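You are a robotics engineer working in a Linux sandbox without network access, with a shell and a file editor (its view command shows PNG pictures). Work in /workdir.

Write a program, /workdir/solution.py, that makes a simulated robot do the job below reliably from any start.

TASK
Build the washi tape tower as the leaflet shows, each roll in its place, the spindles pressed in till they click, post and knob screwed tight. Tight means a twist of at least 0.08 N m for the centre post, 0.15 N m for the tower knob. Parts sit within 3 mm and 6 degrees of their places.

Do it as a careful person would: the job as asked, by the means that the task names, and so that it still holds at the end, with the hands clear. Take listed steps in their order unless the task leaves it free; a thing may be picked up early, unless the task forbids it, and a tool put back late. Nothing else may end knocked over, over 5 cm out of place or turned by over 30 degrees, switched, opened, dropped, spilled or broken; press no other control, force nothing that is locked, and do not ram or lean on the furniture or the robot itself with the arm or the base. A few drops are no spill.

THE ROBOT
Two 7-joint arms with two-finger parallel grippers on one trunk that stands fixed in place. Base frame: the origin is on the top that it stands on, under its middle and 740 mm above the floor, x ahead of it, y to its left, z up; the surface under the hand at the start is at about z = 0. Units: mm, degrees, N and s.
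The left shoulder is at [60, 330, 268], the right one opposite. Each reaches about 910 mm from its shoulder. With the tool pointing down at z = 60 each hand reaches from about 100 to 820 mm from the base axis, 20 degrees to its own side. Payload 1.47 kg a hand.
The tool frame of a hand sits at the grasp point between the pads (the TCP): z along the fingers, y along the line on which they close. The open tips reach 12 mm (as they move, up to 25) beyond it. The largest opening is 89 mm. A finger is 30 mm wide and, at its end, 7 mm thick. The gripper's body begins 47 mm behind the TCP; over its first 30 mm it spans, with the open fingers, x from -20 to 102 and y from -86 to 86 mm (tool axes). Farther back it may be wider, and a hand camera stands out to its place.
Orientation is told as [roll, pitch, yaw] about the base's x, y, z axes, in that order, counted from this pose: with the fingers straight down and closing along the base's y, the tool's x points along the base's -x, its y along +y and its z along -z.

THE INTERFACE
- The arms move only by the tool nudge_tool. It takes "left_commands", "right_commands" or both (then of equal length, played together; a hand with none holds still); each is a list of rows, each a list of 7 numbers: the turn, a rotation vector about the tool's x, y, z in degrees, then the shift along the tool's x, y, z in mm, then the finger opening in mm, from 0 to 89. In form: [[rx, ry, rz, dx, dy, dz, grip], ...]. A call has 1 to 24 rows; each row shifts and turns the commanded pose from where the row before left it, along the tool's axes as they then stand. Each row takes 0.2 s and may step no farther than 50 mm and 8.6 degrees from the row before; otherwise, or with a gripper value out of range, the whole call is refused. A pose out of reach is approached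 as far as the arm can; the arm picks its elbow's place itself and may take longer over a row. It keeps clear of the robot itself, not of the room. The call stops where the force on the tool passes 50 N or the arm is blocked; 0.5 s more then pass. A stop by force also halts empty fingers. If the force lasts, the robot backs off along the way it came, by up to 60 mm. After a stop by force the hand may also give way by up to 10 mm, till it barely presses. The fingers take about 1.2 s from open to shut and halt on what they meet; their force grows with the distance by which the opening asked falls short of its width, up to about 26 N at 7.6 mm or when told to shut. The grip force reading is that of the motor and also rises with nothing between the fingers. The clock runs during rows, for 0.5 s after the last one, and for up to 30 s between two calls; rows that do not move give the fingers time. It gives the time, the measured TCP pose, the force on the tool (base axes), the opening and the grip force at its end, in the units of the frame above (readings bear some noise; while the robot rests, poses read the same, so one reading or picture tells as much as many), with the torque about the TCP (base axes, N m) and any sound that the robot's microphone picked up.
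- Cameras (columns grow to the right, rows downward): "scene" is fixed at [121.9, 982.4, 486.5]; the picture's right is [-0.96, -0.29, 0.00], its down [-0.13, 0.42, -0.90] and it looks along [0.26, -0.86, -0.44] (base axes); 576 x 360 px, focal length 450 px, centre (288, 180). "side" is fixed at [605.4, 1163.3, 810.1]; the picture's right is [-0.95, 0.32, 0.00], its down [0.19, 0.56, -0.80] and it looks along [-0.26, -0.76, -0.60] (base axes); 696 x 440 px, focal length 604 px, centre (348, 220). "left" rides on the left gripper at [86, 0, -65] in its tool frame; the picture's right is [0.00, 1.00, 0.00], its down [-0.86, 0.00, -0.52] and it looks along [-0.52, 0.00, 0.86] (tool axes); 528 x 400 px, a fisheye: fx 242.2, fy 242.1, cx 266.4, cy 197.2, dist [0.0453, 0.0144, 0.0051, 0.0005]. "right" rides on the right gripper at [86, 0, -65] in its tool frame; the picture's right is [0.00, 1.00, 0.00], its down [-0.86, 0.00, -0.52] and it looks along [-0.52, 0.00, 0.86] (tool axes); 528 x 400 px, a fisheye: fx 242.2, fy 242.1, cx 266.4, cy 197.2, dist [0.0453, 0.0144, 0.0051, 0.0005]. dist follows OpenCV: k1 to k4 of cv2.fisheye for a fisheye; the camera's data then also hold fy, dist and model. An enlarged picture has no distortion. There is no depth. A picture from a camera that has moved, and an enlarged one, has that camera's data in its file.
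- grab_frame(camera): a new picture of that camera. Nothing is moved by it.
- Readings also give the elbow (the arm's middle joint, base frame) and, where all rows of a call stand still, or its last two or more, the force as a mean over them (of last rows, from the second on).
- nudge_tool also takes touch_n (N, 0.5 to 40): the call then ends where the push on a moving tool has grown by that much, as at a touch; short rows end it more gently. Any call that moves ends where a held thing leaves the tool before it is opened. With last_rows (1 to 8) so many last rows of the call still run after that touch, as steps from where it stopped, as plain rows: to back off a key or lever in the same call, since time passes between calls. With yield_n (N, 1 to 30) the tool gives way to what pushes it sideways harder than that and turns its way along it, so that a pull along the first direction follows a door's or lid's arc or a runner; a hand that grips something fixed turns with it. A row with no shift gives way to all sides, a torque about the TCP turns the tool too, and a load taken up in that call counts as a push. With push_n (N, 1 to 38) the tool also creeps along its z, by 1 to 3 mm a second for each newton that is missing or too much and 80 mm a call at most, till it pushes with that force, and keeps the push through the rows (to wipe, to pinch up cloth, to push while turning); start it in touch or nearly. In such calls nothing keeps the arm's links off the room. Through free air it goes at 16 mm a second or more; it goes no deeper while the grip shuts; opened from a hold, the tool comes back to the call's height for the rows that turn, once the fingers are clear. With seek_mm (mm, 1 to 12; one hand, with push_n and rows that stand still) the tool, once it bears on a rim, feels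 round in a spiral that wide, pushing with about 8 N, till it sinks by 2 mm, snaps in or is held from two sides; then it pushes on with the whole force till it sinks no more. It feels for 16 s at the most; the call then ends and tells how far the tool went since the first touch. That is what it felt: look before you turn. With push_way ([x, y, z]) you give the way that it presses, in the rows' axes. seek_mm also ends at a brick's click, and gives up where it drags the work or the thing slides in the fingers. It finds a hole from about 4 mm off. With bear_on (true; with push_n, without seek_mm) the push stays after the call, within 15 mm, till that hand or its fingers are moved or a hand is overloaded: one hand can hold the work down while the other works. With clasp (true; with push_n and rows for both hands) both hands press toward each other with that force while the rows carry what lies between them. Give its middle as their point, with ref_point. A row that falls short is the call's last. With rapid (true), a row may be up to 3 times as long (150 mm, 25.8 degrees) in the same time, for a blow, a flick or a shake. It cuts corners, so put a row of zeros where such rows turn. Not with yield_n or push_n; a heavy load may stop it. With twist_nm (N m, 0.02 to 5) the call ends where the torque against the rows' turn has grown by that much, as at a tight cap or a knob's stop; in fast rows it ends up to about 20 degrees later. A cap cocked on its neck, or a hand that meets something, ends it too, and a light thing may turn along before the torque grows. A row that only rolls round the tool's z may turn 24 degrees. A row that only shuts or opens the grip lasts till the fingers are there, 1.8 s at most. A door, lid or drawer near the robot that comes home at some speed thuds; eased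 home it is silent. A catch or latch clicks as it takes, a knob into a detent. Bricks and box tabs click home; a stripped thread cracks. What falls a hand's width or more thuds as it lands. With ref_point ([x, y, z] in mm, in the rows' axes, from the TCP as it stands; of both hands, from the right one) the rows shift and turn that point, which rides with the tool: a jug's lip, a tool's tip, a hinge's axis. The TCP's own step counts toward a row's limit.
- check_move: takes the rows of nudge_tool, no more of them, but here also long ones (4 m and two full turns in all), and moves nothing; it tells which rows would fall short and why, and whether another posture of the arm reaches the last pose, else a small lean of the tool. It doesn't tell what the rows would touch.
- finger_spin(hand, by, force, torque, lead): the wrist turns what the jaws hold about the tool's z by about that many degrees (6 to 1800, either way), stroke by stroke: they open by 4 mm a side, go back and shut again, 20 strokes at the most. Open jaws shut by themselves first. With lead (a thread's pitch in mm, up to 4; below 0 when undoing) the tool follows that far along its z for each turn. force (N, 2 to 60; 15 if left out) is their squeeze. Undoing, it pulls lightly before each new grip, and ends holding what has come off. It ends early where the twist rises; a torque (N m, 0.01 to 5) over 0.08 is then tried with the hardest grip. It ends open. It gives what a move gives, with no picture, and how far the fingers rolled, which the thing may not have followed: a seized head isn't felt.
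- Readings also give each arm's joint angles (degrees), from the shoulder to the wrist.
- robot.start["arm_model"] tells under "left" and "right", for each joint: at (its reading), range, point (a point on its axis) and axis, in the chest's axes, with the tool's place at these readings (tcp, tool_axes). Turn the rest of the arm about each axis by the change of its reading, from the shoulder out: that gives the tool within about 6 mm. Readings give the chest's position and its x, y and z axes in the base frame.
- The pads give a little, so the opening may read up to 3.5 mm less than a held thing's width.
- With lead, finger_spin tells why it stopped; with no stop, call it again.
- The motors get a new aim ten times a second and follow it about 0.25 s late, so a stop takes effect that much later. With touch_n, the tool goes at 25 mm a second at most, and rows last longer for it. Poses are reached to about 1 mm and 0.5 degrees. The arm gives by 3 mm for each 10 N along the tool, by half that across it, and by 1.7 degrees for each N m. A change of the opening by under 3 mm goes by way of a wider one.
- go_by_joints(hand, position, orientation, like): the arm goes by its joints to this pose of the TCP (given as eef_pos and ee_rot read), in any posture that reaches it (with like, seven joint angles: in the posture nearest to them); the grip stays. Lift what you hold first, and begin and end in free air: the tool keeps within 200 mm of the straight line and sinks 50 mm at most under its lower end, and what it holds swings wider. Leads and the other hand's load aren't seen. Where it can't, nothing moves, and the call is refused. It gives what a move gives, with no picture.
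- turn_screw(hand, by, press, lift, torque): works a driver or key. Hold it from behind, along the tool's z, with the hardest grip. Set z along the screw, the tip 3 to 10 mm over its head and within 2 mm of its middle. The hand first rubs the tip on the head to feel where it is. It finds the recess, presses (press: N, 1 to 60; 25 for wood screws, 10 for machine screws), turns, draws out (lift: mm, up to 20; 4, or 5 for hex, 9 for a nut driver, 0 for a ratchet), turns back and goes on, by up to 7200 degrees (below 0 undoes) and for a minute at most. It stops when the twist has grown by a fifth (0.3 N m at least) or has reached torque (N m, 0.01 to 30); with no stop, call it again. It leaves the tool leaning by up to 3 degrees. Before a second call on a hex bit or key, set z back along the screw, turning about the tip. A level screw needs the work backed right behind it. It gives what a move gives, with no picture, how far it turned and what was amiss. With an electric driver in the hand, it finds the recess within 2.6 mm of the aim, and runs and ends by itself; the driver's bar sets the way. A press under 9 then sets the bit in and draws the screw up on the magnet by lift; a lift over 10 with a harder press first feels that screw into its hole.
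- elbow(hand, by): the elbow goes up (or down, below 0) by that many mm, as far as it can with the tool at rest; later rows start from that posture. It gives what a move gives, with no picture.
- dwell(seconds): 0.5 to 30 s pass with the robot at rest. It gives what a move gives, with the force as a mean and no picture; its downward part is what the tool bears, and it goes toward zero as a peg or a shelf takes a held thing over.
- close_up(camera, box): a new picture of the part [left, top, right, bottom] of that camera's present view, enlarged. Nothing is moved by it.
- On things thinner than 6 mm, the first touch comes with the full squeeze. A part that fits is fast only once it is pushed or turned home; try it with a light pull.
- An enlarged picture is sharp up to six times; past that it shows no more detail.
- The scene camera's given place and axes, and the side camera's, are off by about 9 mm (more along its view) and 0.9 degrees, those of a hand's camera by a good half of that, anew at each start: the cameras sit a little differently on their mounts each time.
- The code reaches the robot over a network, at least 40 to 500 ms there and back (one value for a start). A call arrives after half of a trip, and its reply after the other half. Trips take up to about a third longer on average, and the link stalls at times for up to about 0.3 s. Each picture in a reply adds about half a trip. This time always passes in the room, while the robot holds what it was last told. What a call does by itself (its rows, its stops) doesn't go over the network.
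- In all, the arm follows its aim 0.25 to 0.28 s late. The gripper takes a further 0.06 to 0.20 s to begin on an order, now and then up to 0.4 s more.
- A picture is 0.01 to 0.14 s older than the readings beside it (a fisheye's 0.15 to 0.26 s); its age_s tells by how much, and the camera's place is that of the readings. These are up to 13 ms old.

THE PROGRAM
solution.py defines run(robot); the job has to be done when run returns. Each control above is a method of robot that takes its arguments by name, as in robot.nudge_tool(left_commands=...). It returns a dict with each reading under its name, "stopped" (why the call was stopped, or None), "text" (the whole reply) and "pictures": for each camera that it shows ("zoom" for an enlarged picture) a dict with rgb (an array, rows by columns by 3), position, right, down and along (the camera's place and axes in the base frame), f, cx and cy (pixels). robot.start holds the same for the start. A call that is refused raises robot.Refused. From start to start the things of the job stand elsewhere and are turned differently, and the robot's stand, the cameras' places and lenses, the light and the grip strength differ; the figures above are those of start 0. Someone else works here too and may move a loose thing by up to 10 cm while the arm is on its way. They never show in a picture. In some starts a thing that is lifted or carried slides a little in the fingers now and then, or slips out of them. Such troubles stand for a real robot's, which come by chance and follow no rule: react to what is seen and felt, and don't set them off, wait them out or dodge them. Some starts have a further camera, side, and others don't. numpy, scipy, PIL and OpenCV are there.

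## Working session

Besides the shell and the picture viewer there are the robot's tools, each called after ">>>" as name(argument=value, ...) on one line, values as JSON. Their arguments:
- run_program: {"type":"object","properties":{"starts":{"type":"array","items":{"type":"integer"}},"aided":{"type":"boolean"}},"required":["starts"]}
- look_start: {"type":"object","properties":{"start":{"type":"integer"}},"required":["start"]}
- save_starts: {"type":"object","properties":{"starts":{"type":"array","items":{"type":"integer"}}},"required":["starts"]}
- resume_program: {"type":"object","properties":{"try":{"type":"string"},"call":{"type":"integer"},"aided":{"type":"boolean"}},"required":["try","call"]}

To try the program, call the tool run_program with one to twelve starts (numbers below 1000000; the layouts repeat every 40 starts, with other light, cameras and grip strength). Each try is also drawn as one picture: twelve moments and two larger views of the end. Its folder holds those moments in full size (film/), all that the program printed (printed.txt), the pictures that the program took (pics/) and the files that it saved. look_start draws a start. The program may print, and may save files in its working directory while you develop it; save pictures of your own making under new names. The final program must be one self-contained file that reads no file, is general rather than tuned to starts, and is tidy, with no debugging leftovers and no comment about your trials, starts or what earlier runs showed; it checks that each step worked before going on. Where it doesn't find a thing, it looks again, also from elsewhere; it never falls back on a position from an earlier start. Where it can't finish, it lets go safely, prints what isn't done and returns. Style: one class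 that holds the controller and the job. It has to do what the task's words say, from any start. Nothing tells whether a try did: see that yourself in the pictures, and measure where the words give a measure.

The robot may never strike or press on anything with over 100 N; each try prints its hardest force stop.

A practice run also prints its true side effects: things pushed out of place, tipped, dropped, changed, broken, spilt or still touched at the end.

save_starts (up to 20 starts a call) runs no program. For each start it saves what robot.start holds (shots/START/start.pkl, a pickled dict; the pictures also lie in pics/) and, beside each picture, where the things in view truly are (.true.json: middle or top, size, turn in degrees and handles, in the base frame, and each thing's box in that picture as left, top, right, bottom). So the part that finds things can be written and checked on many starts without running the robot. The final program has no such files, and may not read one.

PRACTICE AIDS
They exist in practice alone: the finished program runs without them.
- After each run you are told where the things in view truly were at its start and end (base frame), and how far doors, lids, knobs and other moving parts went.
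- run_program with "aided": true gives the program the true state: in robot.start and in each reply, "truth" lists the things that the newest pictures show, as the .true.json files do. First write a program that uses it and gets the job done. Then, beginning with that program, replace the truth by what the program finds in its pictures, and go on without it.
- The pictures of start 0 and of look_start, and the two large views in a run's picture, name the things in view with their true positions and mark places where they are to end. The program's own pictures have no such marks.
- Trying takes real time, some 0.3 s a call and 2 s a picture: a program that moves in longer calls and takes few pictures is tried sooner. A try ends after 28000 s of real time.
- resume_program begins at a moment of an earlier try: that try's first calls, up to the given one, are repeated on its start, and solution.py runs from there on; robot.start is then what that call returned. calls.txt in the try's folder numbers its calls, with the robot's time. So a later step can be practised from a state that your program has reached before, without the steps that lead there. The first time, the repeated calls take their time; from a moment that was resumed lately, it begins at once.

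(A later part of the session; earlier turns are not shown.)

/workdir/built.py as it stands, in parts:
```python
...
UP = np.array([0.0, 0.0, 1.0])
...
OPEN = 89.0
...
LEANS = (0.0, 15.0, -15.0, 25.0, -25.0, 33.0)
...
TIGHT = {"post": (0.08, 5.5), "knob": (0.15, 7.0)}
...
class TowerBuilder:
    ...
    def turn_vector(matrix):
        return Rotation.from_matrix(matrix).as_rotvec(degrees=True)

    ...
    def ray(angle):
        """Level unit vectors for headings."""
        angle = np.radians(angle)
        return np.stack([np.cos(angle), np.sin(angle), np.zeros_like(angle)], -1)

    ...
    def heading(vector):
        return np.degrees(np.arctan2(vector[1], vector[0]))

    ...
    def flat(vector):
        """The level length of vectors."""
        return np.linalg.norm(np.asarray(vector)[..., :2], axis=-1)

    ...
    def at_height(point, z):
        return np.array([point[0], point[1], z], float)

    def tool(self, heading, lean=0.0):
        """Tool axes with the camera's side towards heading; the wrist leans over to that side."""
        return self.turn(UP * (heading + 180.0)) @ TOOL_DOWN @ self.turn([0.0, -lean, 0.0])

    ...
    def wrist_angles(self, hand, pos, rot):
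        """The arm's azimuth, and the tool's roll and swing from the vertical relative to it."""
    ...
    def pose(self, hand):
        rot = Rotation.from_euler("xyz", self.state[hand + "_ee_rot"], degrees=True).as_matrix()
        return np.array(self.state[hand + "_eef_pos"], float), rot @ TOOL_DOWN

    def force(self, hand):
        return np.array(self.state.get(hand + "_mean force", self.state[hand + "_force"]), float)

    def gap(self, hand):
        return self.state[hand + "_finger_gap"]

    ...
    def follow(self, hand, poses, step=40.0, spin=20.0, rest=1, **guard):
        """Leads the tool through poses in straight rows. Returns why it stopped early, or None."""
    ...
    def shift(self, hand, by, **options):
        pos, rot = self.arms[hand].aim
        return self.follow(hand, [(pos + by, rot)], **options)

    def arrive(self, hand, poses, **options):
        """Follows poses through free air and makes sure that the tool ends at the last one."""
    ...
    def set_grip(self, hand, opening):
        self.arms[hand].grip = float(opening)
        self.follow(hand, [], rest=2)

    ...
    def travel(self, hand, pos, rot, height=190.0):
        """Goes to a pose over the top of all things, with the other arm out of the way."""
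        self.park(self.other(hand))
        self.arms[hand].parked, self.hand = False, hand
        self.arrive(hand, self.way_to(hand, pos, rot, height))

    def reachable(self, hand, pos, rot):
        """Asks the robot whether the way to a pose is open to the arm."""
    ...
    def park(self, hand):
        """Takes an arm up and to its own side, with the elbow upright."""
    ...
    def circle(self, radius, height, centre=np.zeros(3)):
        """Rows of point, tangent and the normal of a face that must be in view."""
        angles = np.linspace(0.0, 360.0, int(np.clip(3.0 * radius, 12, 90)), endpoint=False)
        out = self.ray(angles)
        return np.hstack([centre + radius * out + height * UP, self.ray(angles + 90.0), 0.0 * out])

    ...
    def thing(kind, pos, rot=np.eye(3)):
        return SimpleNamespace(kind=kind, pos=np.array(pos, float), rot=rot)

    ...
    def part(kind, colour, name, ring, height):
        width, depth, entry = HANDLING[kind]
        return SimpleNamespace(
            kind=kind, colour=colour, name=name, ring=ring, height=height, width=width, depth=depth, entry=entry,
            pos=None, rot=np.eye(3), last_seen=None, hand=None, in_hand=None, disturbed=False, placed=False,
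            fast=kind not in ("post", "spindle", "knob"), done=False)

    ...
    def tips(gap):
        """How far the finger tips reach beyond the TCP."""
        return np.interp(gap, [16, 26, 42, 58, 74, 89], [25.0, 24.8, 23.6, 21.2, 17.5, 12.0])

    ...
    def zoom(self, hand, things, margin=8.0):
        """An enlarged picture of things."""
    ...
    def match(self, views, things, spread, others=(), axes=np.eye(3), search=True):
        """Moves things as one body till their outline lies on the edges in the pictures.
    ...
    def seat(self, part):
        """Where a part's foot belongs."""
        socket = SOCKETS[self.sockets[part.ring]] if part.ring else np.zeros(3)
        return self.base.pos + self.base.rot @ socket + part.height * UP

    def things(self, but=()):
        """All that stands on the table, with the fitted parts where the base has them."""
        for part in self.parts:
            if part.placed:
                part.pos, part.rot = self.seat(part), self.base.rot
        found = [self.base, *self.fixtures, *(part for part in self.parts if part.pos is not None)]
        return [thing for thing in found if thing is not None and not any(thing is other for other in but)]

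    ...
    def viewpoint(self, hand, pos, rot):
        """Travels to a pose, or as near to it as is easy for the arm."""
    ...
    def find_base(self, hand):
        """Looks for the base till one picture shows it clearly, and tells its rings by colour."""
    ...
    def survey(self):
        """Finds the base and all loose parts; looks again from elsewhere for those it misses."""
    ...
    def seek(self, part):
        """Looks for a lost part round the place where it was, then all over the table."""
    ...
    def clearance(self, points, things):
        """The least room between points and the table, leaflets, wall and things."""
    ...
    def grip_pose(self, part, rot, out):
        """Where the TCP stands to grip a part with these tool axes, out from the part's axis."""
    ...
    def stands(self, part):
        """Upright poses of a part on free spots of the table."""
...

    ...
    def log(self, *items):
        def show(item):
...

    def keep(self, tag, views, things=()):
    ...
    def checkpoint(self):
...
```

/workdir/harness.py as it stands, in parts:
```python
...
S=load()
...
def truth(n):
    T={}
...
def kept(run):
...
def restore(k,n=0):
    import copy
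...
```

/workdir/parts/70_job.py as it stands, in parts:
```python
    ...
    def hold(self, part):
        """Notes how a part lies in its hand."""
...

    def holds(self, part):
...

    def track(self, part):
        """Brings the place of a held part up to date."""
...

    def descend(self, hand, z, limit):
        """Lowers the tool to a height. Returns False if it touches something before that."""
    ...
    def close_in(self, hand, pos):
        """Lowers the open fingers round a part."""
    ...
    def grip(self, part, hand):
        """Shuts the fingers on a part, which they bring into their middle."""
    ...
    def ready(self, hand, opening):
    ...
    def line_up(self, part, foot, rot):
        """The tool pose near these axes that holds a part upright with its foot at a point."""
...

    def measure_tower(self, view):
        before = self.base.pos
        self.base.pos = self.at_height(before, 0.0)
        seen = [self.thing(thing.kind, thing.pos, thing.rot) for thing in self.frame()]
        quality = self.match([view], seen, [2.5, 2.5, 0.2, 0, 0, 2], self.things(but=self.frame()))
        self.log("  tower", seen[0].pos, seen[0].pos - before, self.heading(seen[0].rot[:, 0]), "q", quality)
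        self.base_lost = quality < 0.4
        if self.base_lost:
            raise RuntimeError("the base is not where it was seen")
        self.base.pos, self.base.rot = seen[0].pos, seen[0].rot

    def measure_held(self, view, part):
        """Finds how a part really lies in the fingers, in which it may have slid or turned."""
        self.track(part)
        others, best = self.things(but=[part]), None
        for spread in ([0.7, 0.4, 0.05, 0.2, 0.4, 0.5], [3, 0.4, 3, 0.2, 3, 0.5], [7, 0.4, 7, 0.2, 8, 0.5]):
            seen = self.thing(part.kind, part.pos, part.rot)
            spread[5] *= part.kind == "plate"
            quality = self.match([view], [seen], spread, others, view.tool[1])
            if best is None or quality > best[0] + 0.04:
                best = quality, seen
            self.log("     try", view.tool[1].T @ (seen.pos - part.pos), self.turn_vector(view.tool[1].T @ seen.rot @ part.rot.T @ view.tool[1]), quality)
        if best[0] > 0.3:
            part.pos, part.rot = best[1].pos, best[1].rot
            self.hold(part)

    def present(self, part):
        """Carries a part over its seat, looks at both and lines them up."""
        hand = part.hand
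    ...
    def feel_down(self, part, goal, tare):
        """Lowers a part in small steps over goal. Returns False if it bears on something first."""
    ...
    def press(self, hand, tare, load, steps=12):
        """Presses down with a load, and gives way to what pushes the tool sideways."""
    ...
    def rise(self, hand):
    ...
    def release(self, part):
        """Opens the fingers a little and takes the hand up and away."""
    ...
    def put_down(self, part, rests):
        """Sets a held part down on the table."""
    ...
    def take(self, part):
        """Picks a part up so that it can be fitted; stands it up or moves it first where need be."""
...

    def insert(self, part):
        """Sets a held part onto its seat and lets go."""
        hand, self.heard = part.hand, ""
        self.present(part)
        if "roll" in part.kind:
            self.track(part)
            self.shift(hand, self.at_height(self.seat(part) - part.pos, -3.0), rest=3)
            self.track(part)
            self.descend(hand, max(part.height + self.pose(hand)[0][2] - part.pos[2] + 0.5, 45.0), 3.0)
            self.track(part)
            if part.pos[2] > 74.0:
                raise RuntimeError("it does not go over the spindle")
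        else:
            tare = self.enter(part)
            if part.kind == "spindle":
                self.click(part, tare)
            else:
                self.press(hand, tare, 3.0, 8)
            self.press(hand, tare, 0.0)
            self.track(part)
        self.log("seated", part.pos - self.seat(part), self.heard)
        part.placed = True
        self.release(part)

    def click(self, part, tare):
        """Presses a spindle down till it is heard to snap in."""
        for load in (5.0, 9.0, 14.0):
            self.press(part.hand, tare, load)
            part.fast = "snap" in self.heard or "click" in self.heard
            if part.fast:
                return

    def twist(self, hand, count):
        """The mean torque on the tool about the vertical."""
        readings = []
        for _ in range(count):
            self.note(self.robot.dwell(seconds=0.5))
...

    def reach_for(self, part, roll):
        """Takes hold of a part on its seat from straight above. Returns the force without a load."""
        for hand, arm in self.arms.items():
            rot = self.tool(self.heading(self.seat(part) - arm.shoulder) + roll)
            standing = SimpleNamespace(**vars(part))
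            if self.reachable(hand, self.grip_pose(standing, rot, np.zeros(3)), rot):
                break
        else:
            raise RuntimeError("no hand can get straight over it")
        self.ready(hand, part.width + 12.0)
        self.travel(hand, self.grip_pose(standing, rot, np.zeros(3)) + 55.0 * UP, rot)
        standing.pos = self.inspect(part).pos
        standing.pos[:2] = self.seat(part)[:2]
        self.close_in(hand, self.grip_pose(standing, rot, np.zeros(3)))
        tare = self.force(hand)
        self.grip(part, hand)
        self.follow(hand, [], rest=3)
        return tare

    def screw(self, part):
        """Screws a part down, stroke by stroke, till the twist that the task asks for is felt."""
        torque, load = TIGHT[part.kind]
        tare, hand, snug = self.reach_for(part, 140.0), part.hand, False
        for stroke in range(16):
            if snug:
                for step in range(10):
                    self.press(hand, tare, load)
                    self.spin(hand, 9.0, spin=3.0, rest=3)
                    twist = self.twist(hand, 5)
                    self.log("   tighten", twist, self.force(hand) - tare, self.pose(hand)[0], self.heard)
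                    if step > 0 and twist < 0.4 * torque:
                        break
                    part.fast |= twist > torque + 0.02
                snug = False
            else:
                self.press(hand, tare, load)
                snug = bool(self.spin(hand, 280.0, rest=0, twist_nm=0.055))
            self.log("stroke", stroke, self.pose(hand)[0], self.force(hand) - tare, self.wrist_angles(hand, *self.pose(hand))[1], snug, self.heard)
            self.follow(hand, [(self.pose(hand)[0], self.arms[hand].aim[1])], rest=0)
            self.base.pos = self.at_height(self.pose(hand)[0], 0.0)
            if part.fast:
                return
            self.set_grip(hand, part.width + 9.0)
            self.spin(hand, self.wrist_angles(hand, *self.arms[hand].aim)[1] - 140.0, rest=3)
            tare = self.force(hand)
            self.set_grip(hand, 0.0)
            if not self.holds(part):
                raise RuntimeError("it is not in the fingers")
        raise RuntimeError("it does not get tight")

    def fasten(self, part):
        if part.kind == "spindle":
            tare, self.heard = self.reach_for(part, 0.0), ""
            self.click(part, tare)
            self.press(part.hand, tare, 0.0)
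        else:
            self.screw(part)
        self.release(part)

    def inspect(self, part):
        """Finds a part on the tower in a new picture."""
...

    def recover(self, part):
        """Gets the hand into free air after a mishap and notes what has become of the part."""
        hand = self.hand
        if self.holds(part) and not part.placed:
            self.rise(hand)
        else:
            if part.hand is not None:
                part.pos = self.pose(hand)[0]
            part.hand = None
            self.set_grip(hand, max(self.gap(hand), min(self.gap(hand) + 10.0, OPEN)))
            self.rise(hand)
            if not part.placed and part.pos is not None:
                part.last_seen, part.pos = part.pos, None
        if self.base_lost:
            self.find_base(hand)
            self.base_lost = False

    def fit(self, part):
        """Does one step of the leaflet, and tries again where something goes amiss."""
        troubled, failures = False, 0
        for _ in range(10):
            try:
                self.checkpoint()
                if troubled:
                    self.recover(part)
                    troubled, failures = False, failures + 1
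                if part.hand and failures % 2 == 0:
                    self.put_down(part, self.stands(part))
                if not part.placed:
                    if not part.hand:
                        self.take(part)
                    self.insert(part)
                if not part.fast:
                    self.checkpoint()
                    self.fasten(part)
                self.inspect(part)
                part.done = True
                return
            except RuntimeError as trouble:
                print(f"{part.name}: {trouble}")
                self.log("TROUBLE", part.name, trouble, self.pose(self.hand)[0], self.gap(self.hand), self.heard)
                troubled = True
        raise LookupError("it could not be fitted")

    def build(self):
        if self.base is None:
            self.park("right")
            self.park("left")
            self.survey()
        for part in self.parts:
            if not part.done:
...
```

```bash
cd /workdir; grep -H "TROUBLE" runs/*/log.txt | cut -c1-220; python3 - <<'E'
from harness import *
for n in range(28):
    T=truth(n)
    base=[t for t in T if 'base' in t['name']][0]; c=np.array(base['centre'][:2])
    d=sorted((np.linalg.norm(np.array(t['centre'][:2])-c)-74-max(t['size'][:2])/2,t['name'][:12]) for t in T if t is not base and 'base' not in t['name'])
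    print(n,c,round(np.linalg.norm(c-[60,330])),round(np.linalg.norm(c-[60,-330])),[(round(a),b) for a,b in d[:3]])
E
```

```text
runs/017_start0/log.txt:680 TROUBLE green roll it is not in the fingers [300.10 245.70 27.90] 0.000 
runs/017_start0/log.txt:776 TROUBLE green roll the right arm does not reach [228. 306.  83.] [257.60 262.50 209.70] 62.000 
runs/017_start0/log.txt:1724 TROUBLE knob the base is not where it was seen [361.90 109.70 165.50] 36.900 
runs/017_start2/log.txt:744 TROUBLE teal roll it is not in the fingers [415.70 598.10 27.90] 0.000 
runs/017_start3/log.txt:1541 TROUBLE knob the base is not where it was seen [390.80 13.00 166.20] 36.900 
runs/019_start2/log.txt:417 TROUBLE centre post the base is not where it was seen [421.30 403.60 160.30] 26.100 
runs/019_start2/log.txt:1122 TROUBLE knob the base is not where it was seen [418.30 415.80 176.50] 37.700 poppoppop
runs/019_start2/log.txt:1272 TROUBLE knob the base is not to be seen [399.70 -99.70 321.20] 47.100 poppoppop
runs/019_start2/log.txt:1431 TROUBLE knob the base is not to be seen [400.20 -99.60 319.50] 57.500 poppoppop
runs/019_start2/log.txt:1585 TROUBLE knob the base is not to be seen [401.70 -101.00 320.20] 67.700 poppoppop
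runs/019_start3/log.txt:949 TROUBLE knob it does not go in [382.80 7.80 137.40] 27.800 
runs/019_start3/log.txt:1086 TROUBLE knob it does not go in [383.30 7.70 137.90] 27.800 
runs/019_start3/log.txt:1135 TROUBLE knob the left arm was stopped: stopped in row 1 (left hand): the held thing left the tool; the commanded pose is now the measured one [318.10 -239.30 54.50] 0.000 
runs/019_start3/log.txt:1354 TROUBLE knob it does not go in [373.70 20.60 136.00] 28.100 
runs/019_start3/log.txt:1393 TROUBLE knob it is not where it was seen [321.20 -239.30 90.40] 47.200 
runs/019_start3/log.txt:1582 TROUBLE knob it does not go in [374.80 21.00 135.40] 27.900 
runs/019_start3/log.txt:1621 TROUBLE knob it is not where it was seen [321.90 -240.10 90.80] 47.700 
runs/019_start3/log.txt:1801 TROUBLE knob it does not go in [384.50 8.10 137.40] 27.600 
runs/019_start3/log.txt:1850 TROUBLE knob the left arm was stopped: stopped in row 8 (left hand): the held thing left the tool; the commanded pose is now the measured one [353.20 -171.90 153.10] 0.000 
runs/019_start3/log.txt:2452 TROUBLE knob the base is not where it was seen [392.60 3.20 176.30] 37.400 poppoppop
0 [368. 117.] 374 543 [(37, 'maple washi '), (51, 'fern washi r'), (53, 'striped wash')]
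1 [230. 383.] 178 733 [(33, 'starry washi'), (38, 'tape spindle'), (70, 'striped wash')]
2 [425. 412.] 374 827 [(35, 'maple washi '), (77, 'centre post'), (86, 'starry washi')]
3 [386.  15.] 453 475 [(27, 'fern washi r'), (36, 'starry washi'), (41, 'spotted wash')]
4 [408.  86.] 425 542 [(54, 'daisy washi '), (73, 'centre post'), (75, 'maple washi ')]
5 [377. 236.] 331 649 [(30, 'striped wash'), (51, 'striped wash'), (74, 'maple washi ')]
6 [284.  -8.] 405 392 [(48, 'spotted wash'), (59, 'starry washi'), (71, 'centre post')]
7 [405.  22.] 462 493 [(44, 'maple washi '), (66, 'striped wash'), (77, 'fern washi r')]
8 [295. -43.] 441 371 [(44, 'daisy washi '), (74, 'fern washi r'), (76, 'tape spindle')]
9 [408. 333.] 348 749 [(59, 'tape spindle'), (74, 'striped wash'), (94, 'spotted wash')]
10 [408. 294.] 350 714 [(59, 'tape spindle'), (63, 'fern washi r'), (72, 'fern washi r')]
11 [429.  50.] 463 530 [(58, 'centre post'), (75, 'spotted wash'), (83, 'spotted wash')]
12 [403. 285.] 346 704 [(58, 'striped wash'), (70, 'centre post'), (71, 'maple washi ')]
13 [366. -54.] 491 412 [(43, 'striped wash'), (62, 'tape spindle'), (82, 'centre post')]
14 [315. -52.] 459 377 [(43, 'three-armed '), (52, 'maple washi '), (61, 'fern washi r')]
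15 [386.  15.] 453 475 [(48, 'striped wash'), (52, 'spotted wash'), (55, 'striped wash')]
16 [456.  41.] 490 543 [(44, 'tape spindle'), (51, 'fern washi r'), (76, 'maple washi ')]
17 [401.   1.] 474 475 [(23, 'tape spindle'), (42, 'tape spindle'), (52, 'spotted wash')]
18 [336. 165.] 322 567 [(29, 'striped wash'), (42, 'maple washi '), (70, 'tape spindle')]
19 [388. -42.] 496 436 [(79, 'centre post'), (86, 'maple washi '), (89, 'striped wash')]
20 [374. 104.] 387 536 [(28, 'fern washi r'), (35, 'daisy washi '), (38, 'striped wash')]
21 [335.  22.] 413 447 [(66, 'three-armed '), (75, 'tape spindle'), (81, 'striped wash')]
22 [409.  13.] 471 489 [(34, 'tape spindle'), (55, 'striped wash'), (65, 'spotted wash')]
23 [390. -39.] 495 440 [(59, 'starry washi'), (90, 'maple washi '), (91, 'spotted wash')]
24 [423.   1.] 490 491 [(49, 'striped wash'), (67, 'daisy washi '), (75, 'fern washi r')]
25 [387.  82.] 410 526 [(40, 'fern washi r'), (52, 'spotted wash'), (66, 'fern washi r')]
26 [291.  35.] 375 432 [(57, 'tape spindle'), (65, 'tape spindle'), (80, 'starry washi')]
27 [333.  21.] 412 445 [(20, 'tape spindle'), (35, 'starry washi'), (46, 'maple washi ')]
```

```bash
cd /workdir; cat > t7.py <<'E'
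from harness import *
import copy
for run in ['017_start0','017_start2','017_start3','017_start4']:
    K=[k for k in kept(run) if k['tag']=='inspect']
    out=[]
    for k in K:
        b=restore(k); v=k['views'][0]
        cur=[p for p in b.parts if p.placed][-1]
        row=[]
        def q(part,dz=0):
            seen=b.thing(part.kind,b.seat(part)+dz*S.UP,b.base.rot)
            play=1.2 if 'roll' in part.kind else .3
            qq=b.match([v],[seen],[play,play,2,0,0,0],b.things(but=[part]))
            return qq,(seen.pos-b.seat(part))[2]
        a=q(cur,0 if cur.fast else 3)
        nxt=[p for p in b.parts if not p.placed and (p.ring==cur.ring or p.ring is None or cur.ring is None or p.kind=='spindle')][:1]
        s=f'{cur.name[:9]:9s} {a[0]:.2f} {a[1]:5.1f}'
        for p in nxt:
            a=q(p); s+=f'  | absent {p.name[:9]:9s} {a[0]:.2f} {a[1]:5.1f}'
        out.append(s)
    print(run); print('\n'.join(out))
E
python3 t7.py
```

```text
017_start0
centre po 0.59   3.5  | absent spindle i 0.14   0.4
centre po 0.70  -0.4  | absent spindle i 0.18   3.5
spindle i 0.48  -0.5  | absent spindle i 0.22   0.0
spindle i 0.43   0.2  | absent spindle i 0.20   0.0
spindle i 0.44  -0.2  | absent red roll  0.29  -1.9
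brown rol 0.62  -1.1  | absent cream rol 0.28  -0.7
green rol 0.53  -0.6  | absent teal roll 0.27  -1.3
red roll  0.52  -1.3  | absent orange ro 0.37  -1.1
cream rol 0.49   0.2  | absent black rol 0.23  -3.7
teal roll 0.57  -0.5  | absent blue roll 0.31  -0.9
orange ro 0.49  -0.3  | absent yellow ro 0.25  -1.2
black rol 0.56  -2.3  | absent plate     0.26  -4.0
blue roll 0.57  -0.9  | absent purple ro 0.31  -5.5
yellow ro 0.49  -0.5  | absent pink roll 0.25  -3.3
purple ro 0.55   0.1  | absent plate     0.26  -0.6
pink roll 0.44  -0.8  | absent plate     0.25   0.8
plate     0.73  -0.2  | absent knob      0.19   2.4
knob      0.49   6.4
knob      0.64  -0.5
017_start2
centre po 0.56   3.5  | absent spindle i 0.22   3.0
centre po 0.57  -0.4  | absent spindle i 0.16  -3.2
spindle i 0.41  -0.5  | absent spindle i 0.22   0.3
spindle i 0.44  -0.6  | absent spindle i 0.23  -1.8
spindle i 0.47   0.2  | absent red roll  0.30   0.2
spindle i 0.46  -0.5  | absent red roll  0.28   0.6
brown rol 0.55  -1.4  | absent cream rol 0.27  -2.8
green rol 0.47  -1.0  | absent teal roll 0.34   0.4
red roll  0.51  -0.7  | absent orange ro 0.35   0.0
cream rol 0.48   0.8  | absent black rol 0.25  -3.3
teal roll 0.56  -1.2  | absent blue roll 0.34  -2.3
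orange ro 0.50  -0.1  | absent yellow ro 0.32  -1.5
black rol 0.61  -1.8  | absent plate     0.23  -0.2
blue roll 0.66  -1.7  | absent purple ro 0.32  -5.2
yellow ro 0.48  -0.7  | absent pink roll 0.27  -2.3
purple ro 0.57  -1.5  | absent plate     0.30  -4.9
pink roll 0.48  -0.4  | absent plate     0.31  -5.1
plate     0.72   0.0  | absent knob      0.18  -0.1
knob      0.48   6.5
knob      0.53   0.6
017_start3
centre po 0.67   3.9  | absent spindle i 0.13   1.6
centre po 0.70   0.1  | absent spindle i 0.22  -2.5
spindle i 0.54  -0.4  | absent spindle i 0.35   0.0
spindle i 0.47   0.4  | absent spindle i 0.20  -0.0
spindle i 0.46  -0.2  | absent red roll  0.25  -3.3
brown rol 0.54  -1.5  | absent cream rol 0.29  -3.2
green rol 0.56  -0.8  | absent teal roll 0.36  -0.3
red roll  0.57  -1.3  | absent orange ro 0.39  -2.2
cream rol 0.54   0.3  | absent black rol 0.33  -0.1
teal roll 0.58  -0.9  | absent blue roll 0.37  -2.1
orange ro 0.48  -0.8  | absent yellow ro 0.31  -3.3
black rol 0.59  -1.1  | absent plate     0.24   1.0
blue roll 0.58  -0.8  | absent purple ro 0.29  -3.5
yellow ro 0.47  -0.6  | absent pink roll 0.24  -3.6
purple ro 0.51  -0.9  | absent plate     0.24  -2.6
pink roll 0.46  -0.6  | absent plate     0.27   1.1
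plate     0.74   0.1  | absent knob      0.13   2.0
knob      0.48   6.7
knob      0.62   0.1
017_start4
centre po 0.68   3.7  | absent spindle i 0.14   2.8
centre po 0.72  -0.5  | absent spindle i 0.22   2.5
spindle i 0.52  -0.4  | absent spindle i 0.19   0.0
spindle i 0.51  -0.3  | absent spindle i 0.18  -1.0
spindle i 0.46  -0.1  | absent red roll  0.32  -1.3
brown rol 0.53  -2.4  | absent cream rol 0.33  -2.9
green rol 0.60  -0.8  | absent teal roll 0.34  -4.1
red roll  0.62  -1.3  | absent orange ro 0.41  -0.3
cream rol 0.53   0.4  | absent black rol 0.33   0.9
teal roll 0.60  -1.0  | absent blue roll 0.27  -2.1
orange ro 0.52  -0.3  | absent yellow ro 0.35  -2.2
black rol 0.60  -2.5  | absent plate     0.23   0.0
blue roll 0.59  -0.9  | absent purple ro 0.28  -1.9
yellow ro 0.48  -0.5  | absent pink roll 0.30  -2.6
purple ro 0.54  -0.5  | absent plate     0.20  -2.6
pink roll 0.46  -0.3  | absent plate     0.30  -5.1
plate     0.73   0.2  | absent knob      0.14   1.4
knob      0.51   6.3
knob      0.55   0.5
```

```bash
cd /workdir; python3 - <<'E'
from harness import *
im=np.full((900,700,3),255,np.uint8)
P=lambda x,y:(int(700-y*1.0-0),int(700-x))
for t in truth(1):
    x,y,_=t['centre']; print(t['name'],t['centre'],t['size'])
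    cv2.circle(im,P(x,y),int(max(t['size'][:2])/2),(0,0,0),1); cv2.putText(im,t['name'][:6],P(x,y),0,.4,(0,0,255))
cv2.circle(im,P(60,330),64,(255,0,0),1); cv2.circle(im,P(60,330),232,(255,0,0),1)
cv2.imwrite('v/l1.png',im[:760])
E
```

```text
tape tower base [230.0, 383.0, 13.0] [148.0, 148.0, 25.0]
three-armed plate [127.0, 165.0, 5.0] [119.0, 103.0, 9.0]
maple washi roll [389.0, 480.0, 8.0] [42.0, 42.0, 15.0]
striped washi roll [73.0, 433.0, 8.0] [42.0, 42.0, 15.0]
daisy washi roll [57.0, 611.0, 8.0] [42.0, 42.0, 15.0]
spotted washi roll [326.0, 675.0, 8.0] [42.0, 42.0, 15.0]
fern washi roll [412.0, 816.0, 8.0] [42.0, 42.0, 15.0]
striped washi roll [318.0, 601.0, 8.0] [42.0, 42.0, 15.0]
starry washi roll [406.0, 640.0, 8.0] [42.0, 42.0, 15.0]
spotted washi roll [241.0, 649.0, 8.0] [42.0, 42.0, 15.0]
maple washi roll [234.0, 745.0, 15.0] [42.0, 42.0, 30.0]
fern washi roll [519.0, 746.0, 8.0] [42.0, 42.0, 15.0]
starry washi roll [240.0, 511.0, 8.0] [42.0, 42.0, 15.0]
centre post [428.0, 288.0, 46.0] [16.0, 16.0, 84.0]
tape spindle [388.0, 554.0, 41.0] [26.0, 26.0, 83.0]
tape spindle [264.0, 263.0, 41.0] [26.0, 26.0, 83.0]
```

View /workdir/v/l1.png

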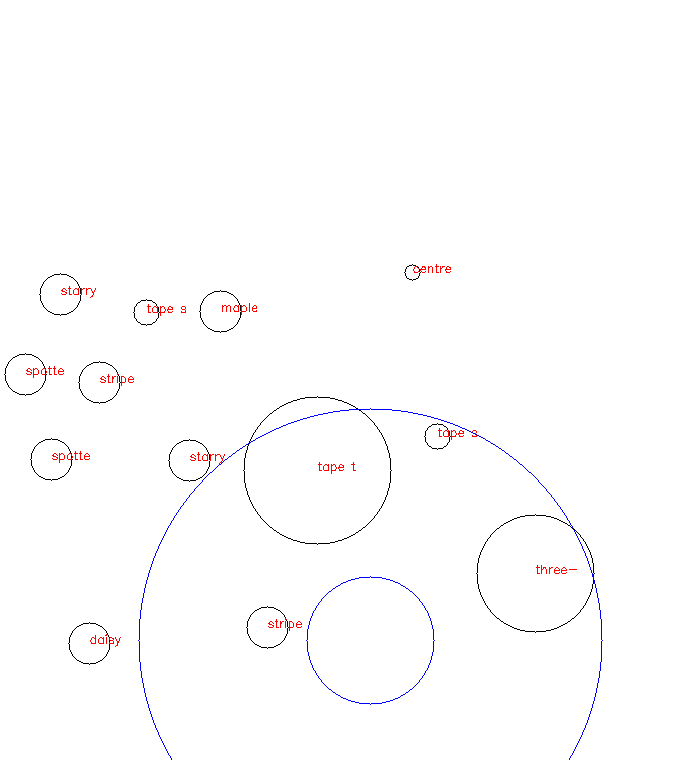

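```bash
cd /workdir; cp -r parts parts_v2; python3 - <<'E'
import re
p='parts/70_job.py'; s=open(p).read()
def sub(name,new):
    global s
    m=re.search(r'    def '+name+r'\(.*?(?=\n    def |\n    # ---|\Z)',s,re.S)
    assert m,name
    s=s[:m.start()]+new.strip('\n')+'\n'+s[m.end():]
sub('measure_tower','''
    def measure_tower(self, view):
        """Finds where the base stands now, which may have been pushed or turned a little."""
        frame, foot, best = self.frame(), self.at_height(self.base.pos, 0.0), (0.0, None)
        for angle in (0, -7, 7, -14, 14, -21, 21, -28, 28):
            turn = self.turn(UP * angle)
            seen = [self.thing(thing.kind, foot + turn @ (thing.pos - self.base.pos), turn @ thing.rot)
                    for thing in frame]
            quality = self.match([view], seen, [2.5, 2.5, 0.2, 0, 0, 2], self.things(but=frame))
            best = max(best, (quality, seen[0]), key=lambda found: found[0])
            if quality > 0.52:
                break
        self.log("  tower", best[1] and best[1].pos, best[1] and best[1].pos - self.base.pos, angle, best[1] and self.heading(best[1].rot[:, 0]), "q", best[0])
        self.base_lost = best[0] < 0.42
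        if self.base_lost:
            raise RuntimeError("the base is not where it was seen")
        self.base.pos, self.base.rot = best[1].pos, best[1].rot
''')
sub('measure_held','''
    def measure_held(self, view, part):
        """Finds how a part really lies in the fingers, in which it may have slid or turned."""
        self.track(part)
        others, least, best = self.things(but=[part]), 0.3, None
        for spread in ([0.7, 0.4, 0.05, 0.2, 0.4, 0.5], [3, 0.4, 3, 0.2, 3, 0.5], [7, 0.4, 7, 0.2, 8, 0.5]):
            seen = self.thing(part.kind, part.pos, part.rot)
            spread[5] *= part.kind == "plate"
            quality = self.match([view], [seen], spread, others, view.tool[1])
            self.log("     try", view.tool[1].T @ (seen.pos - part.pos), self.turn_vector(view.tool[1].T @ seen.rot @ part.rot.T @ view.tool[1]), quality)
            if quality > least:
                best, least = seen, quality + 0.06
            least = max(least, 0.44)
        if best is not None:
            part.pos, part.rot = best.pos, best.rot
            self.hold(part)
''')
sub('enter','''
    def feel_round(self, part, tare):
        """Slides a part that bears on a rim round in a spiral, till it sinks."""
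        hand = part.hand
        self.press(hand, tare, 4.0, 4)
        (centre, rot), level = self.arms[hand].aim, self.pose(hand)[0][2]
        angles = np.arange(0.0, 2160.0, 22.5)
        spiral = centre + (0.4 + angles[:, None] / 1000.0) * self.ray(angles)
        for arc in spiral.reshape(-1, 4, 3):
            self.follow(hand, [(pos, rot) for pos in arc], rest=2)
            self.track(part)
            self.log("     round", arc[-1] - centre, part.pos - self.seat(part), self.force(hand) - tare)
            if self.pose(hand)[0][2] < level - 0.7:
                return

    def enter(self, part):
        """Brings a part into its hole or onto its pins. Returns the tool's force without a load."""
        hand = part.hand
        tare = self.force(hand)
        floor = 85.0 if part.kind == "plate" else part.entry - 3.0
        for attempt in range(8):
            if self.feel_down(part, self.at_height(self.seat(part), floor), tare) or part.pos[2] < floor + 1.2:
                return tare
            if part.kind == "knob" or attempt > 2:
                self.feel_round(part, tare)
                self.press(hand, tare, 3.0, 5)
                self.track(part)
                if part.pos[2] < floor + 1.2:
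                    return tare
            view = self.zoom(hand, [self.base, part])
            self.keep("contact", [view], [part] + self.frame())
            self.measure_tower(view)
            self.measure_held(view, part)
            self.log("contact", part.pos - self.seat(part), part.entry - part.height)
            self.shift(hand, 4.0 * UP, rest=0)
            lifted = self.at_height(self.seat(part), part.pos[2] + 3.0)
            self.follow(hand, [self.line_up(part, lifted, self.arms[hand].aim[1])], rest=3)
        raise RuntimeError("it does not go in")
''')
sub('insert','''
    def insert(self, part):
        """Sets a held part onto its seat and lets go."""
        hand = part.hand
        self.present(part)
        if "roll" in part.kind:
            self.track(part)
            self.shift(hand, self.at_height(self.seat(part) - part.pos, -3.0), rest=3)
            self.track(part)
            self.descend(hand, max(part.height + self.pose(hand)[0][2] - part.pos[2] + 0.5, 45.0), 3.0)
            self.track(part)
            if part.pos[2] > 74.0:
                raise RuntimeError("it does not go over the spindle")
            part.placed = True
        else:
            tare, part.placed = self.enter(part), True
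            if part.kind == "spindle":
                self.click(part, tare)
            else:
                self.press(hand, tare, 3.0, 8)
            self.press(hand, tare, 0.0)
            self.track(part)
        self.log("seated", part.pos - self.seat(part), self.clicks)
        self.release(part)
''')
sub('click','''
    def click(self, part, tare):
        """Presses a spindle down till it is heard to snap in."""
        for load in (5.0, 9.0, 14.0):
            self.press(part.hand, tare, load)
            part.fast = self.all_clicked()
            if part.fast:
                return

    def all_clicked(self):
        return self.clicks >= sum(part.placed for part in self.parts if part.kind == "spindle")
''')
sub('twist','''
    def roll(self, hand):
        return self.wrist_angles(hand, *self.arms[hand].aim)[1]
''')
sub('spin','''
    def spin(self, hand, roll, speed, lead=0.0, **guard):
        """Rolls the upright tool, and lets it follow a thread of this lead. Returns why it stopped."""
        (pos, rot), angle = self.arms[hand].aim, roll - self.roll(hand)
        poses = [(pos + UP * lead * part / 360.0, self.turn(UP * part) @ rot) for part in angle * np.arange(1, 4) / 3]
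        return self.follow(hand, poses, spin=speed, rest=0, **guard)
''')
sub('reach_for','''
    def reach_for(self, part, roll):
        """Takes hold of a part on its seat from straight above. Returns the force without a load."""
        standing = SimpleNamespace(**vars(part))
        standing.pos, standing.rot = self.seat(part), self.base.rot
        for hand in self.hands_over(standing.pos):
            rot = self.tool(self.heading(standing.pos - self.arms[hand].shoulder) + roll)
            if self.reachable(hand, self.grip_pose(standing, rot, np.zeros(3)), rot):
                break
        else:
            raise RuntimeError("no hand can get straight over it")
        self.ready(hand, part.width + 12.0)
        self.travel(hand, self.grip_pose(standing, rot, np.zeros(3)) + 55.0 * UP, rot)
        standing.pos = self.seat(part) + self.check(part) * UP
        standing.pos[:2] = self.seat(part)[:2]
        self.close_in(hand, self.grip_pose(standing, rot, np.zeros(3)))
        tare = self.force(hand)
        self.grip(part, hand)
        self.follow(hand, [], rest=3)
        return tare

    def regrip(self, part, roll, z):
        """Lets go, rolls the hand and takes hold again at a height. Returns the force without a load."""
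        hand = part.hand
        self.follow(hand, [(self.pose(hand)[0], self.arms[hand].aim[1])], rest=0)
        self.set_grip(hand, part.width + 9.0)
        self.spin(hand, roll, 20.0)
        self.shift(hand, (z - self.pose(hand)[0][2]) * UP, rest=3)
        tare = self.force(hand)
        self.set_grip(hand, 0.0)
        self.follow(hand, [], rest=3)
        self.track(part)
        return tare
''')
sub('screw','''
    def screw(self, part):
        """Screws a part down, stroke by stroke, till more twist than the task asks for is felt twice."""
        tare, hand = self.reach_for(part, 140.0), part.hand
        z, aim, felt = self.pose(hand)[0][2], 0.0, 0
        for stroke in range(30):
            self.press(hand, tare, 8.0 if aim else 5.0)
            before = self.roll(hand)
            if aim:
                stopped = self.spin(hand, before - 22.0, 1.0, twist_nm=aim)
                felt += bool(stopped)
                aim = aim if stopped else max(aim - 0.01, TIGHT[part.kind] + 0.025)
            else:
                stopped = self.spin(hand, -140.0, 5.0, 1.0, twist_nm=0.06)
                aim = TIGHT[part.kind] + 0.06 if stopped else 0.0
            self.log("stroke", stroke, before - self.roll(hand), bool(stopped), "aim", aim, self.pose(hand)[0], z, self.force(hand) - tare, self.state[hand + "_moment"][2], self.clicks)
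            z += (self.roll(hand) - before) / 360.0
            self.base.pos = self.at_height(self.pose(hand)[0], 0.0)
            if felt == 2:
                part.fast = True
                return self.press(hand, tare, 0.0)
            if self.roll(hand) < -110.0 or self.pose(hand)[0][2] < z - 2.5:
                tare = self.regrip(part, 140.0, z)
        raise RuntimeError("it does not get tight")

    def loosen(self, part):
        """Undoes a screwed part by most of a turn."""
        tare, hand = self.reach_for(part, -120.0), part.hand
        part.fast = False
        self.press(hand, tare, 6.0)
        self.spin(hand, 120.0, 5.0, 1.0)
        self.base.pos = self.at_height(self.pose(hand)[0], 0.0)
        self.press(hand, tare, 0.0)
        self.release(part)

    def press_home(self, spindle):
        """Presses with shut fingers on a spindle, or on the plate where it lies on it."""
        for hand, about in ((hand, about) for hand in self.hands_over(self.base.pos) for about in (0.0, 180.0)):
            out = self.seat(spindle) - self.base.pos
            rot = self.tool(self.heading(out) + about)
            pos = self.at_height(self.base.pos + 0.9 * out, 90.0 + self.tips(0.0))
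            if abs(self.wrist_angles(hand, pos, rot)[1]) < 150.0 and self.reachable(hand, pos, rot):
                break
        else:
            raise RuntimeError("no hand can get straight over a spindle")
        self.ready(hand, 0.0)
        before = self.seat(spindle)
        self.travel(hand, pos + 45.0 * UP, rot)
        self.measure_tower(self.zoom(hand, self.frame()))
        self.arrive(hand, [(self.at_height(pos + self.seat(spindle) - before, pos[2] + 12.0), rot)], rest=3)
        tare = self.force(hand)
        self.descend(hand, pos[2] - 3.0, 3.0)
        for load in (7.0, 14.0):
            if not self.all_clicked():
                self.press(hand, tare, load)
        self.rise(hand)

    def mend_spindles(self):
        """Presses the spindles in again if one of them was heard to pop out."""
        knob = self.parts[-1]
        if self.all_clicked():
            return
        if knob.fast:
            self.loosen(knob)
        for part in self.parts:
            if part.kind == "spindle" and part.placed and not self.all_clicked():
                self.press_home(part)
        if not self.all_clicked():
            raise RuntimeError("a spindle does not click in")
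''')
sub('fasten','''
    def fasten(self, part):
        """Screws a part tight, or presses a spindle in once more."""
        if part.kind == "spindle":
            self.press_home(part)
            part.fast = self.all_clicked()
        else:
            self.screw(part)
            self.release(part)
''')
sub('inspect','''
    def height_over_seat(self, part, least):
        """Looks for a part on the tower, if need be from other sides. Returns how high it sits, or None."""
        hand = self.hand
        azimuth = self.heading(self.base.pos - self.arms[hand].shoulder)
        for roll in (None, -110.0, 0.0, 110.0):
            if roll is not None and not self.viewpoint(hand, self.at_height(self.seat(part), 190.0), self.tool(azimuth + roll)):
                continue
            view = self.zoom(hand, self.frame() + [self.thing(part.kind, self.seat(part))])
            self.measure_tower(view)
            seen = self.thing(part.kind, self.seat(part) + (0.0 if part.fast else 3.0) * UP, self.base.rot)
            play = 1.2 if "roll" in part.kind else 0.3
            quality = self.match([view], [seen], [play, play, 2, 0, 0, 0], self.things(but=[part]))
            self.keep("inspect", [view], [seen] + self.frame())
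            self.log("inspect", part.name, seen.pos - self.seat(part), "q", quality)
            if quality > least:
                return seen.pos[2] - self.seat(part)[2]
        return None

    def check(self, part):
        """Makes sure that a part is on the tower. Returns its height over its seat."""
        height = self.height_over_seat(part, 0.36)
        if height is None:
            part.pos, part.placed = self.seat(part), False
            raise RuntimeError("it is not seen on the tower")
        return height
''')
sub('recover','''
    def recover(self, part):
        """Gets the hand into free air after a mishap and notes what has become of the part."""
        hand = self.hand
        if part.placed or not self.holds(part):
            if part.hand is not None:
                part.pos = self.pose(hand)[0]
            if not part.placed and part.pos is not None:
                part.last_seen, part.pos = part.pos, None
            self.set_grip(hand, max(self.arms[hand].grip, min(self.gap(hand) + 10.0, OPEN)))
            for other in self.parts:
                other.hand = None
        self.rise(hand)
        if self.base_lost:
            self.find_base(hand)
            self.base_lost = False
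''')
sub('fit','''
    def fit(self, part):
        """Does one step of the leaflet, or what is left of it, and checks it."""
        if part.hand and part.mishaps % 2 == 0:
            self.put_down(part, self.stands(part))
        if not part.placed and part.pos is None:
            self.seek(part)
        if not part.placed:
            if not part.hand:
                self.take(part)
            self.insert(part)
        self.mend_spindles()
        if not part.fast:
            self.fasten(part)
        if self.check(part) > 2.5:
            part.fast = part.kind not in TIGHT
            raise RuntimeError("it is not down on its seat")
        if not (part.fast and self.all_clicked()):
            raise RuntimeError("a spindle is not clicked in")

    def persist(self, step, part):
        """Does a step, and tries again where something goes amiss."""
        for part.mishaps in range(9):
            try:
                self.checkpoint()
                if part.mishaps:
                    self.recover(part)
                return step(part)
            except (RuntimeError, self.robot.Refused) as mishap:
                print(f"{part.name}: {mishap}")
                self.log("TROUBLE", part.name, mishap, self.pose(self.hand)[0], self.gap(self.hand), self.clicks)
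        raise LookupError(f"the {part.name} could not be fitted")
''')
sub('build','''
    def prepare(self, post):
        """Finds all parts and makes sure that a hand can stand straight over the base."""
        self.park("right")
        self.park("left")
        self.survey()
        if not self.hands_over(self.base.pos, 232.0):
            self.slide_base()

    def slide_base(self):
        """Pinches the base by its stud and slides it to the nearest free place that a hand gets over."""
        base, others = self.base, self.things(but=[self.base])
        ways = [length * self.ray(angle) for length in range(10, 160, 5) for angle in np.arange(0.0, 360.0, 10.0)]
        rim = base.pos + self.circle(74.0, 0.0)[:, :3]
        ways = [way for way in ways if self.hands_over(base.pos + way, 240.0)]
        way = next((way for way in ways if self.clearance(np.vstack([rim + way / 2.0, rim + way]), others) > 5.0), None)
        if way is None:
            raise LookupError("there is no room for the base within reach")
        hand = min(self.arms, key=lambda hand: self.flat(base.pos - self.arms[hand].shoulder))
        stud = self.part("stud", None, "base", None, 15.0)
        for lean in LEANS:
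            stud.pos = base.pos + 15.0 * UP
            rot = self.tool(self.heading(base.pos - self.arms[hand].shoulder) + 180.0 * (lean < 0), lean)
            if lean < 0 and self.reachable(hand, self.grip_pose(stud, rot, np.zeros(3)), rot):
                break
        self.ready(hand, 26.0)
        self.travel(hand, self.grip_pose(stud, rot, np.zeros(3)) + 70.0 * UP, rot)
        self.measure_tower(self.zoom(hand, [base]))
        stud.pos = base.pos + 15.0 * UP
        pos = self.grip_pose(stud, rot, np.zeros(3))
        self.arrive(hand, [(pos + 30.0 * UP, rot)], rest=3)
        self.close_in(hand, pos)
        self.grip(stud, hand)
        self.shift(hand, way, step=3.0, rest=3, touch_n=15.0)
        self.track(stud)
        base.pos = self.at_height(stud.pos, 0.0)
        self.release(stud)
        self.measure_tower(self.zoom(hand, [base]))

    def leave(self):
        """Sets down what is still held and takes both hands clear."""
        try:
            for part in self.parts:
                if self.holds(part) and not part.placed:
                    self.rise(part.hand)
                    self.put_down(part, self.stands(part))
        except (RuntimeError, self.robot.Refused) as mishap:
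            print(f"Setting down failed: {mishap}")
        self.set_grip(self.hand, max(self.arms[self.hand].grip, min(self.gap(self.hand) + 10.0, OPEN)))
        try:
            self.park(self.hand)
        except (RuntimeError, self.robot.Refused) as mishap:
            print(f"Parking failed: {mishap}")

    def build(self):
        """Builds the tower, and tells what is not done if that fails."""
        undone = list(self.parts)
        try:
            self.persist(self.prepare, self.parts[0])
            while undone:
                self.persist(self.fit, undone[0])
                undone.pop(0)
            print("The tower is built.")
        except LookupError as reason:
            print(f"Stopped: {reason}. Not done: {', '.join(part.name for part in undone)}.")
        self.leave()
''')
open(p,'w').write(s)
E
grep -n "heard" parts/*.py
```

```text
parts/20_motion.py:17:        self.hand, self.heard = "left", ""
parts/20_motion.py:126:        self.heard += str(reply.get("heard", ""))
parts/70_job.py:161:            self.log("     press", self.pose(hand)[0], force, self.heard)
parts/70_job.py:282:        """Presses a spindle down till it is heard to snap in."""
parts/70_job.py:391:        """Presses the spindles in again if one of them was heard to pop out."""
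```

```bash
cd /workdir; grep -n "LIFT" runs/019_start3/log.txt | cut -c1-150; awk '$1>520 && $1<640' runs/017_start2/log.txt | grep -v try | cut -c1-150; grep -h "heard" -r runs/*/printed.txt runs/*/calls.txt | sort | uniq -c | head
```

```text
232:678 LIFT [364.60 47.80 78.00] [-0.02 -0.20 -2.96] [0.09 0.05 -0.03]
233:679 LIFT [364.60 48.10 79.60] [0.34 -0.24 -2.80] [0.11 0.05 0.02]
234:681 LIFT [365.50 47.90 80.50] [0.52 -0.22 -2.80] [0.13 0.01 -0.06]
235:683 LIFT [365.30 47.80 82.00] [0.60 -0.17 -3.05] [0.13 0.03 -0.01]
236:684 LIFT [365.10 47.90 83.00] [0.21 -0.02 -3.16] [0.13 0.01 -0.03]
237:686 LIFT [365.00 47.90 85.20] [0.32 -0.37 -3.10] [0.10 0.10 -0.02]
238:688 LIFT [365.20 48.80 86.30] [0.13 -0.03 -3.22] [0.11 0.02 -0.01]
239:689 LIFT [365.00 48.80 88.40] [-0.15 -0.22 -3.13] [0.10 0.04 0.02]
527   tower [425.94 425.56 -0.46] [0.12 -0.72 -0.08] 4.992 q 0.610
529       [0.57 0.89 9.21] [0.00 0.00 0.00]
531       [0.67 -1.51 8.11] [-0.09 0.09 -0.01]
532       [0.07 0.19 6.81] [-0.15 0.10 0.25]
534       [-0.03 0.29 4.31] [0.33 -0.23 0.43]
535       [-0.23 -0.51 3.01] [0.29 -0.14 0.23]
537       [0.07 -0.41 1.01] [-0.06 0.06 0.36]
538       [0.64 0.29 0.90] [-0.33 -0.76 2.37]
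538      press [401.90 462.20 84.60] [-0.33 -0.76 2.37] 
540      press [401.90 461.90 84.60] [-0.64 0.64 5.65] 
540      press [401.90 461.90 84.60] [-0.64 0.64 5.65] 
542      press [402.20 462.10 84.60] [-2.26 -1.23 8.07] 
542      press [402.20 462.10 84.60] [-2.26 -1.23 8.07] 
543      press [402.40 462.10 84.40] [-3.58 -0.01 12.61] 
543      press [402.40 462.10 84.40] [-3.58 -0.01 12.61] 
545      press [402.30 462.10 84.40] [-0.63 -0.22 7.01] 
546      press [400.60 462.10 83.90] [0.38 0.23 1.30] 
548      press [400.80 462.20 84.10] [-0.53 0.23 0.67] 
548 seated [-0.53 0.39 6.86] 
552 checkpoint 324
556   tower [426.07 426.24 -0.02] [0.13 0.68 0.43] 5.024 q 0.588
556 inspect spindle in the red ring [-0.23 0.14 0.20] q 0.473
564 gripped 26.200 27.900 [-1.16 0.00 69.32]
565      press [400.90 463.60 75.30] [-0.51 0.28 -0.15] 
567      press [401.00 463.70 75.00] [-0.42 0.34 1.67] 
568      press [400.50 464.30 73.90] [-2.73 0.83 4.16] snap
568      press [400.50 464.30 73.90] [-2.73 0.83 4.16] snap
570      press [400.60 464.30 73.90] [-2.25 1.37 1.59] snap
571      press [400.10 463.30 74.20] [-0.46 1.07 -0.15] snap
575   tower [425.68 425.28 0.11] [-0.39 -0.96 0.13] 5.465 q 0.588
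575 inspect spindle in the red ring [-0.13 0.11 -0.53] q 0.457
575 checkpoint 339
575 plan brown roll left lean 0.000 heading 60.000 21.787
582 pick brown roll [253.09 779.45 -0.17] [0.08 -0.45 -0.17] q 0.500
592 gripped 41.300 27.500 [1.07 0.00 35.30]
600   tower [425.64 425.36 -0.01] [-0.04 0.08 -0.13] 5.394 q 0.634
610 seated [-0.19 0.64 0.59] 
614   tower [425.84 425.47 -0.14] [0.20 0.10 -0.13] 5.413 q 0.588
614 inspect brown roll [-1.20 -0.01 -1.39] q 0.548
614 checkpoint 362
614 plan green roll left lean 0.000 heading 45.000 21.912
621 pick green roll [469.70 701.89 -0.12] [0.13 0.60 -0.12] q 0.510
630 gripped 40.800 27.100 [-0.05 -0.00 26.70]
638   tower [425.41 425.85 -0.21] [-0.43 0.39 -0.07] 5.406 q 0.585
      1 push [341.1, 155.4, 76.3] [0.2, 0.1, 0.0] F [-0.94, -1.3, 3.29] M [-0.09, -0.03, -0.04] g 26.1 ['heard: snap']
```

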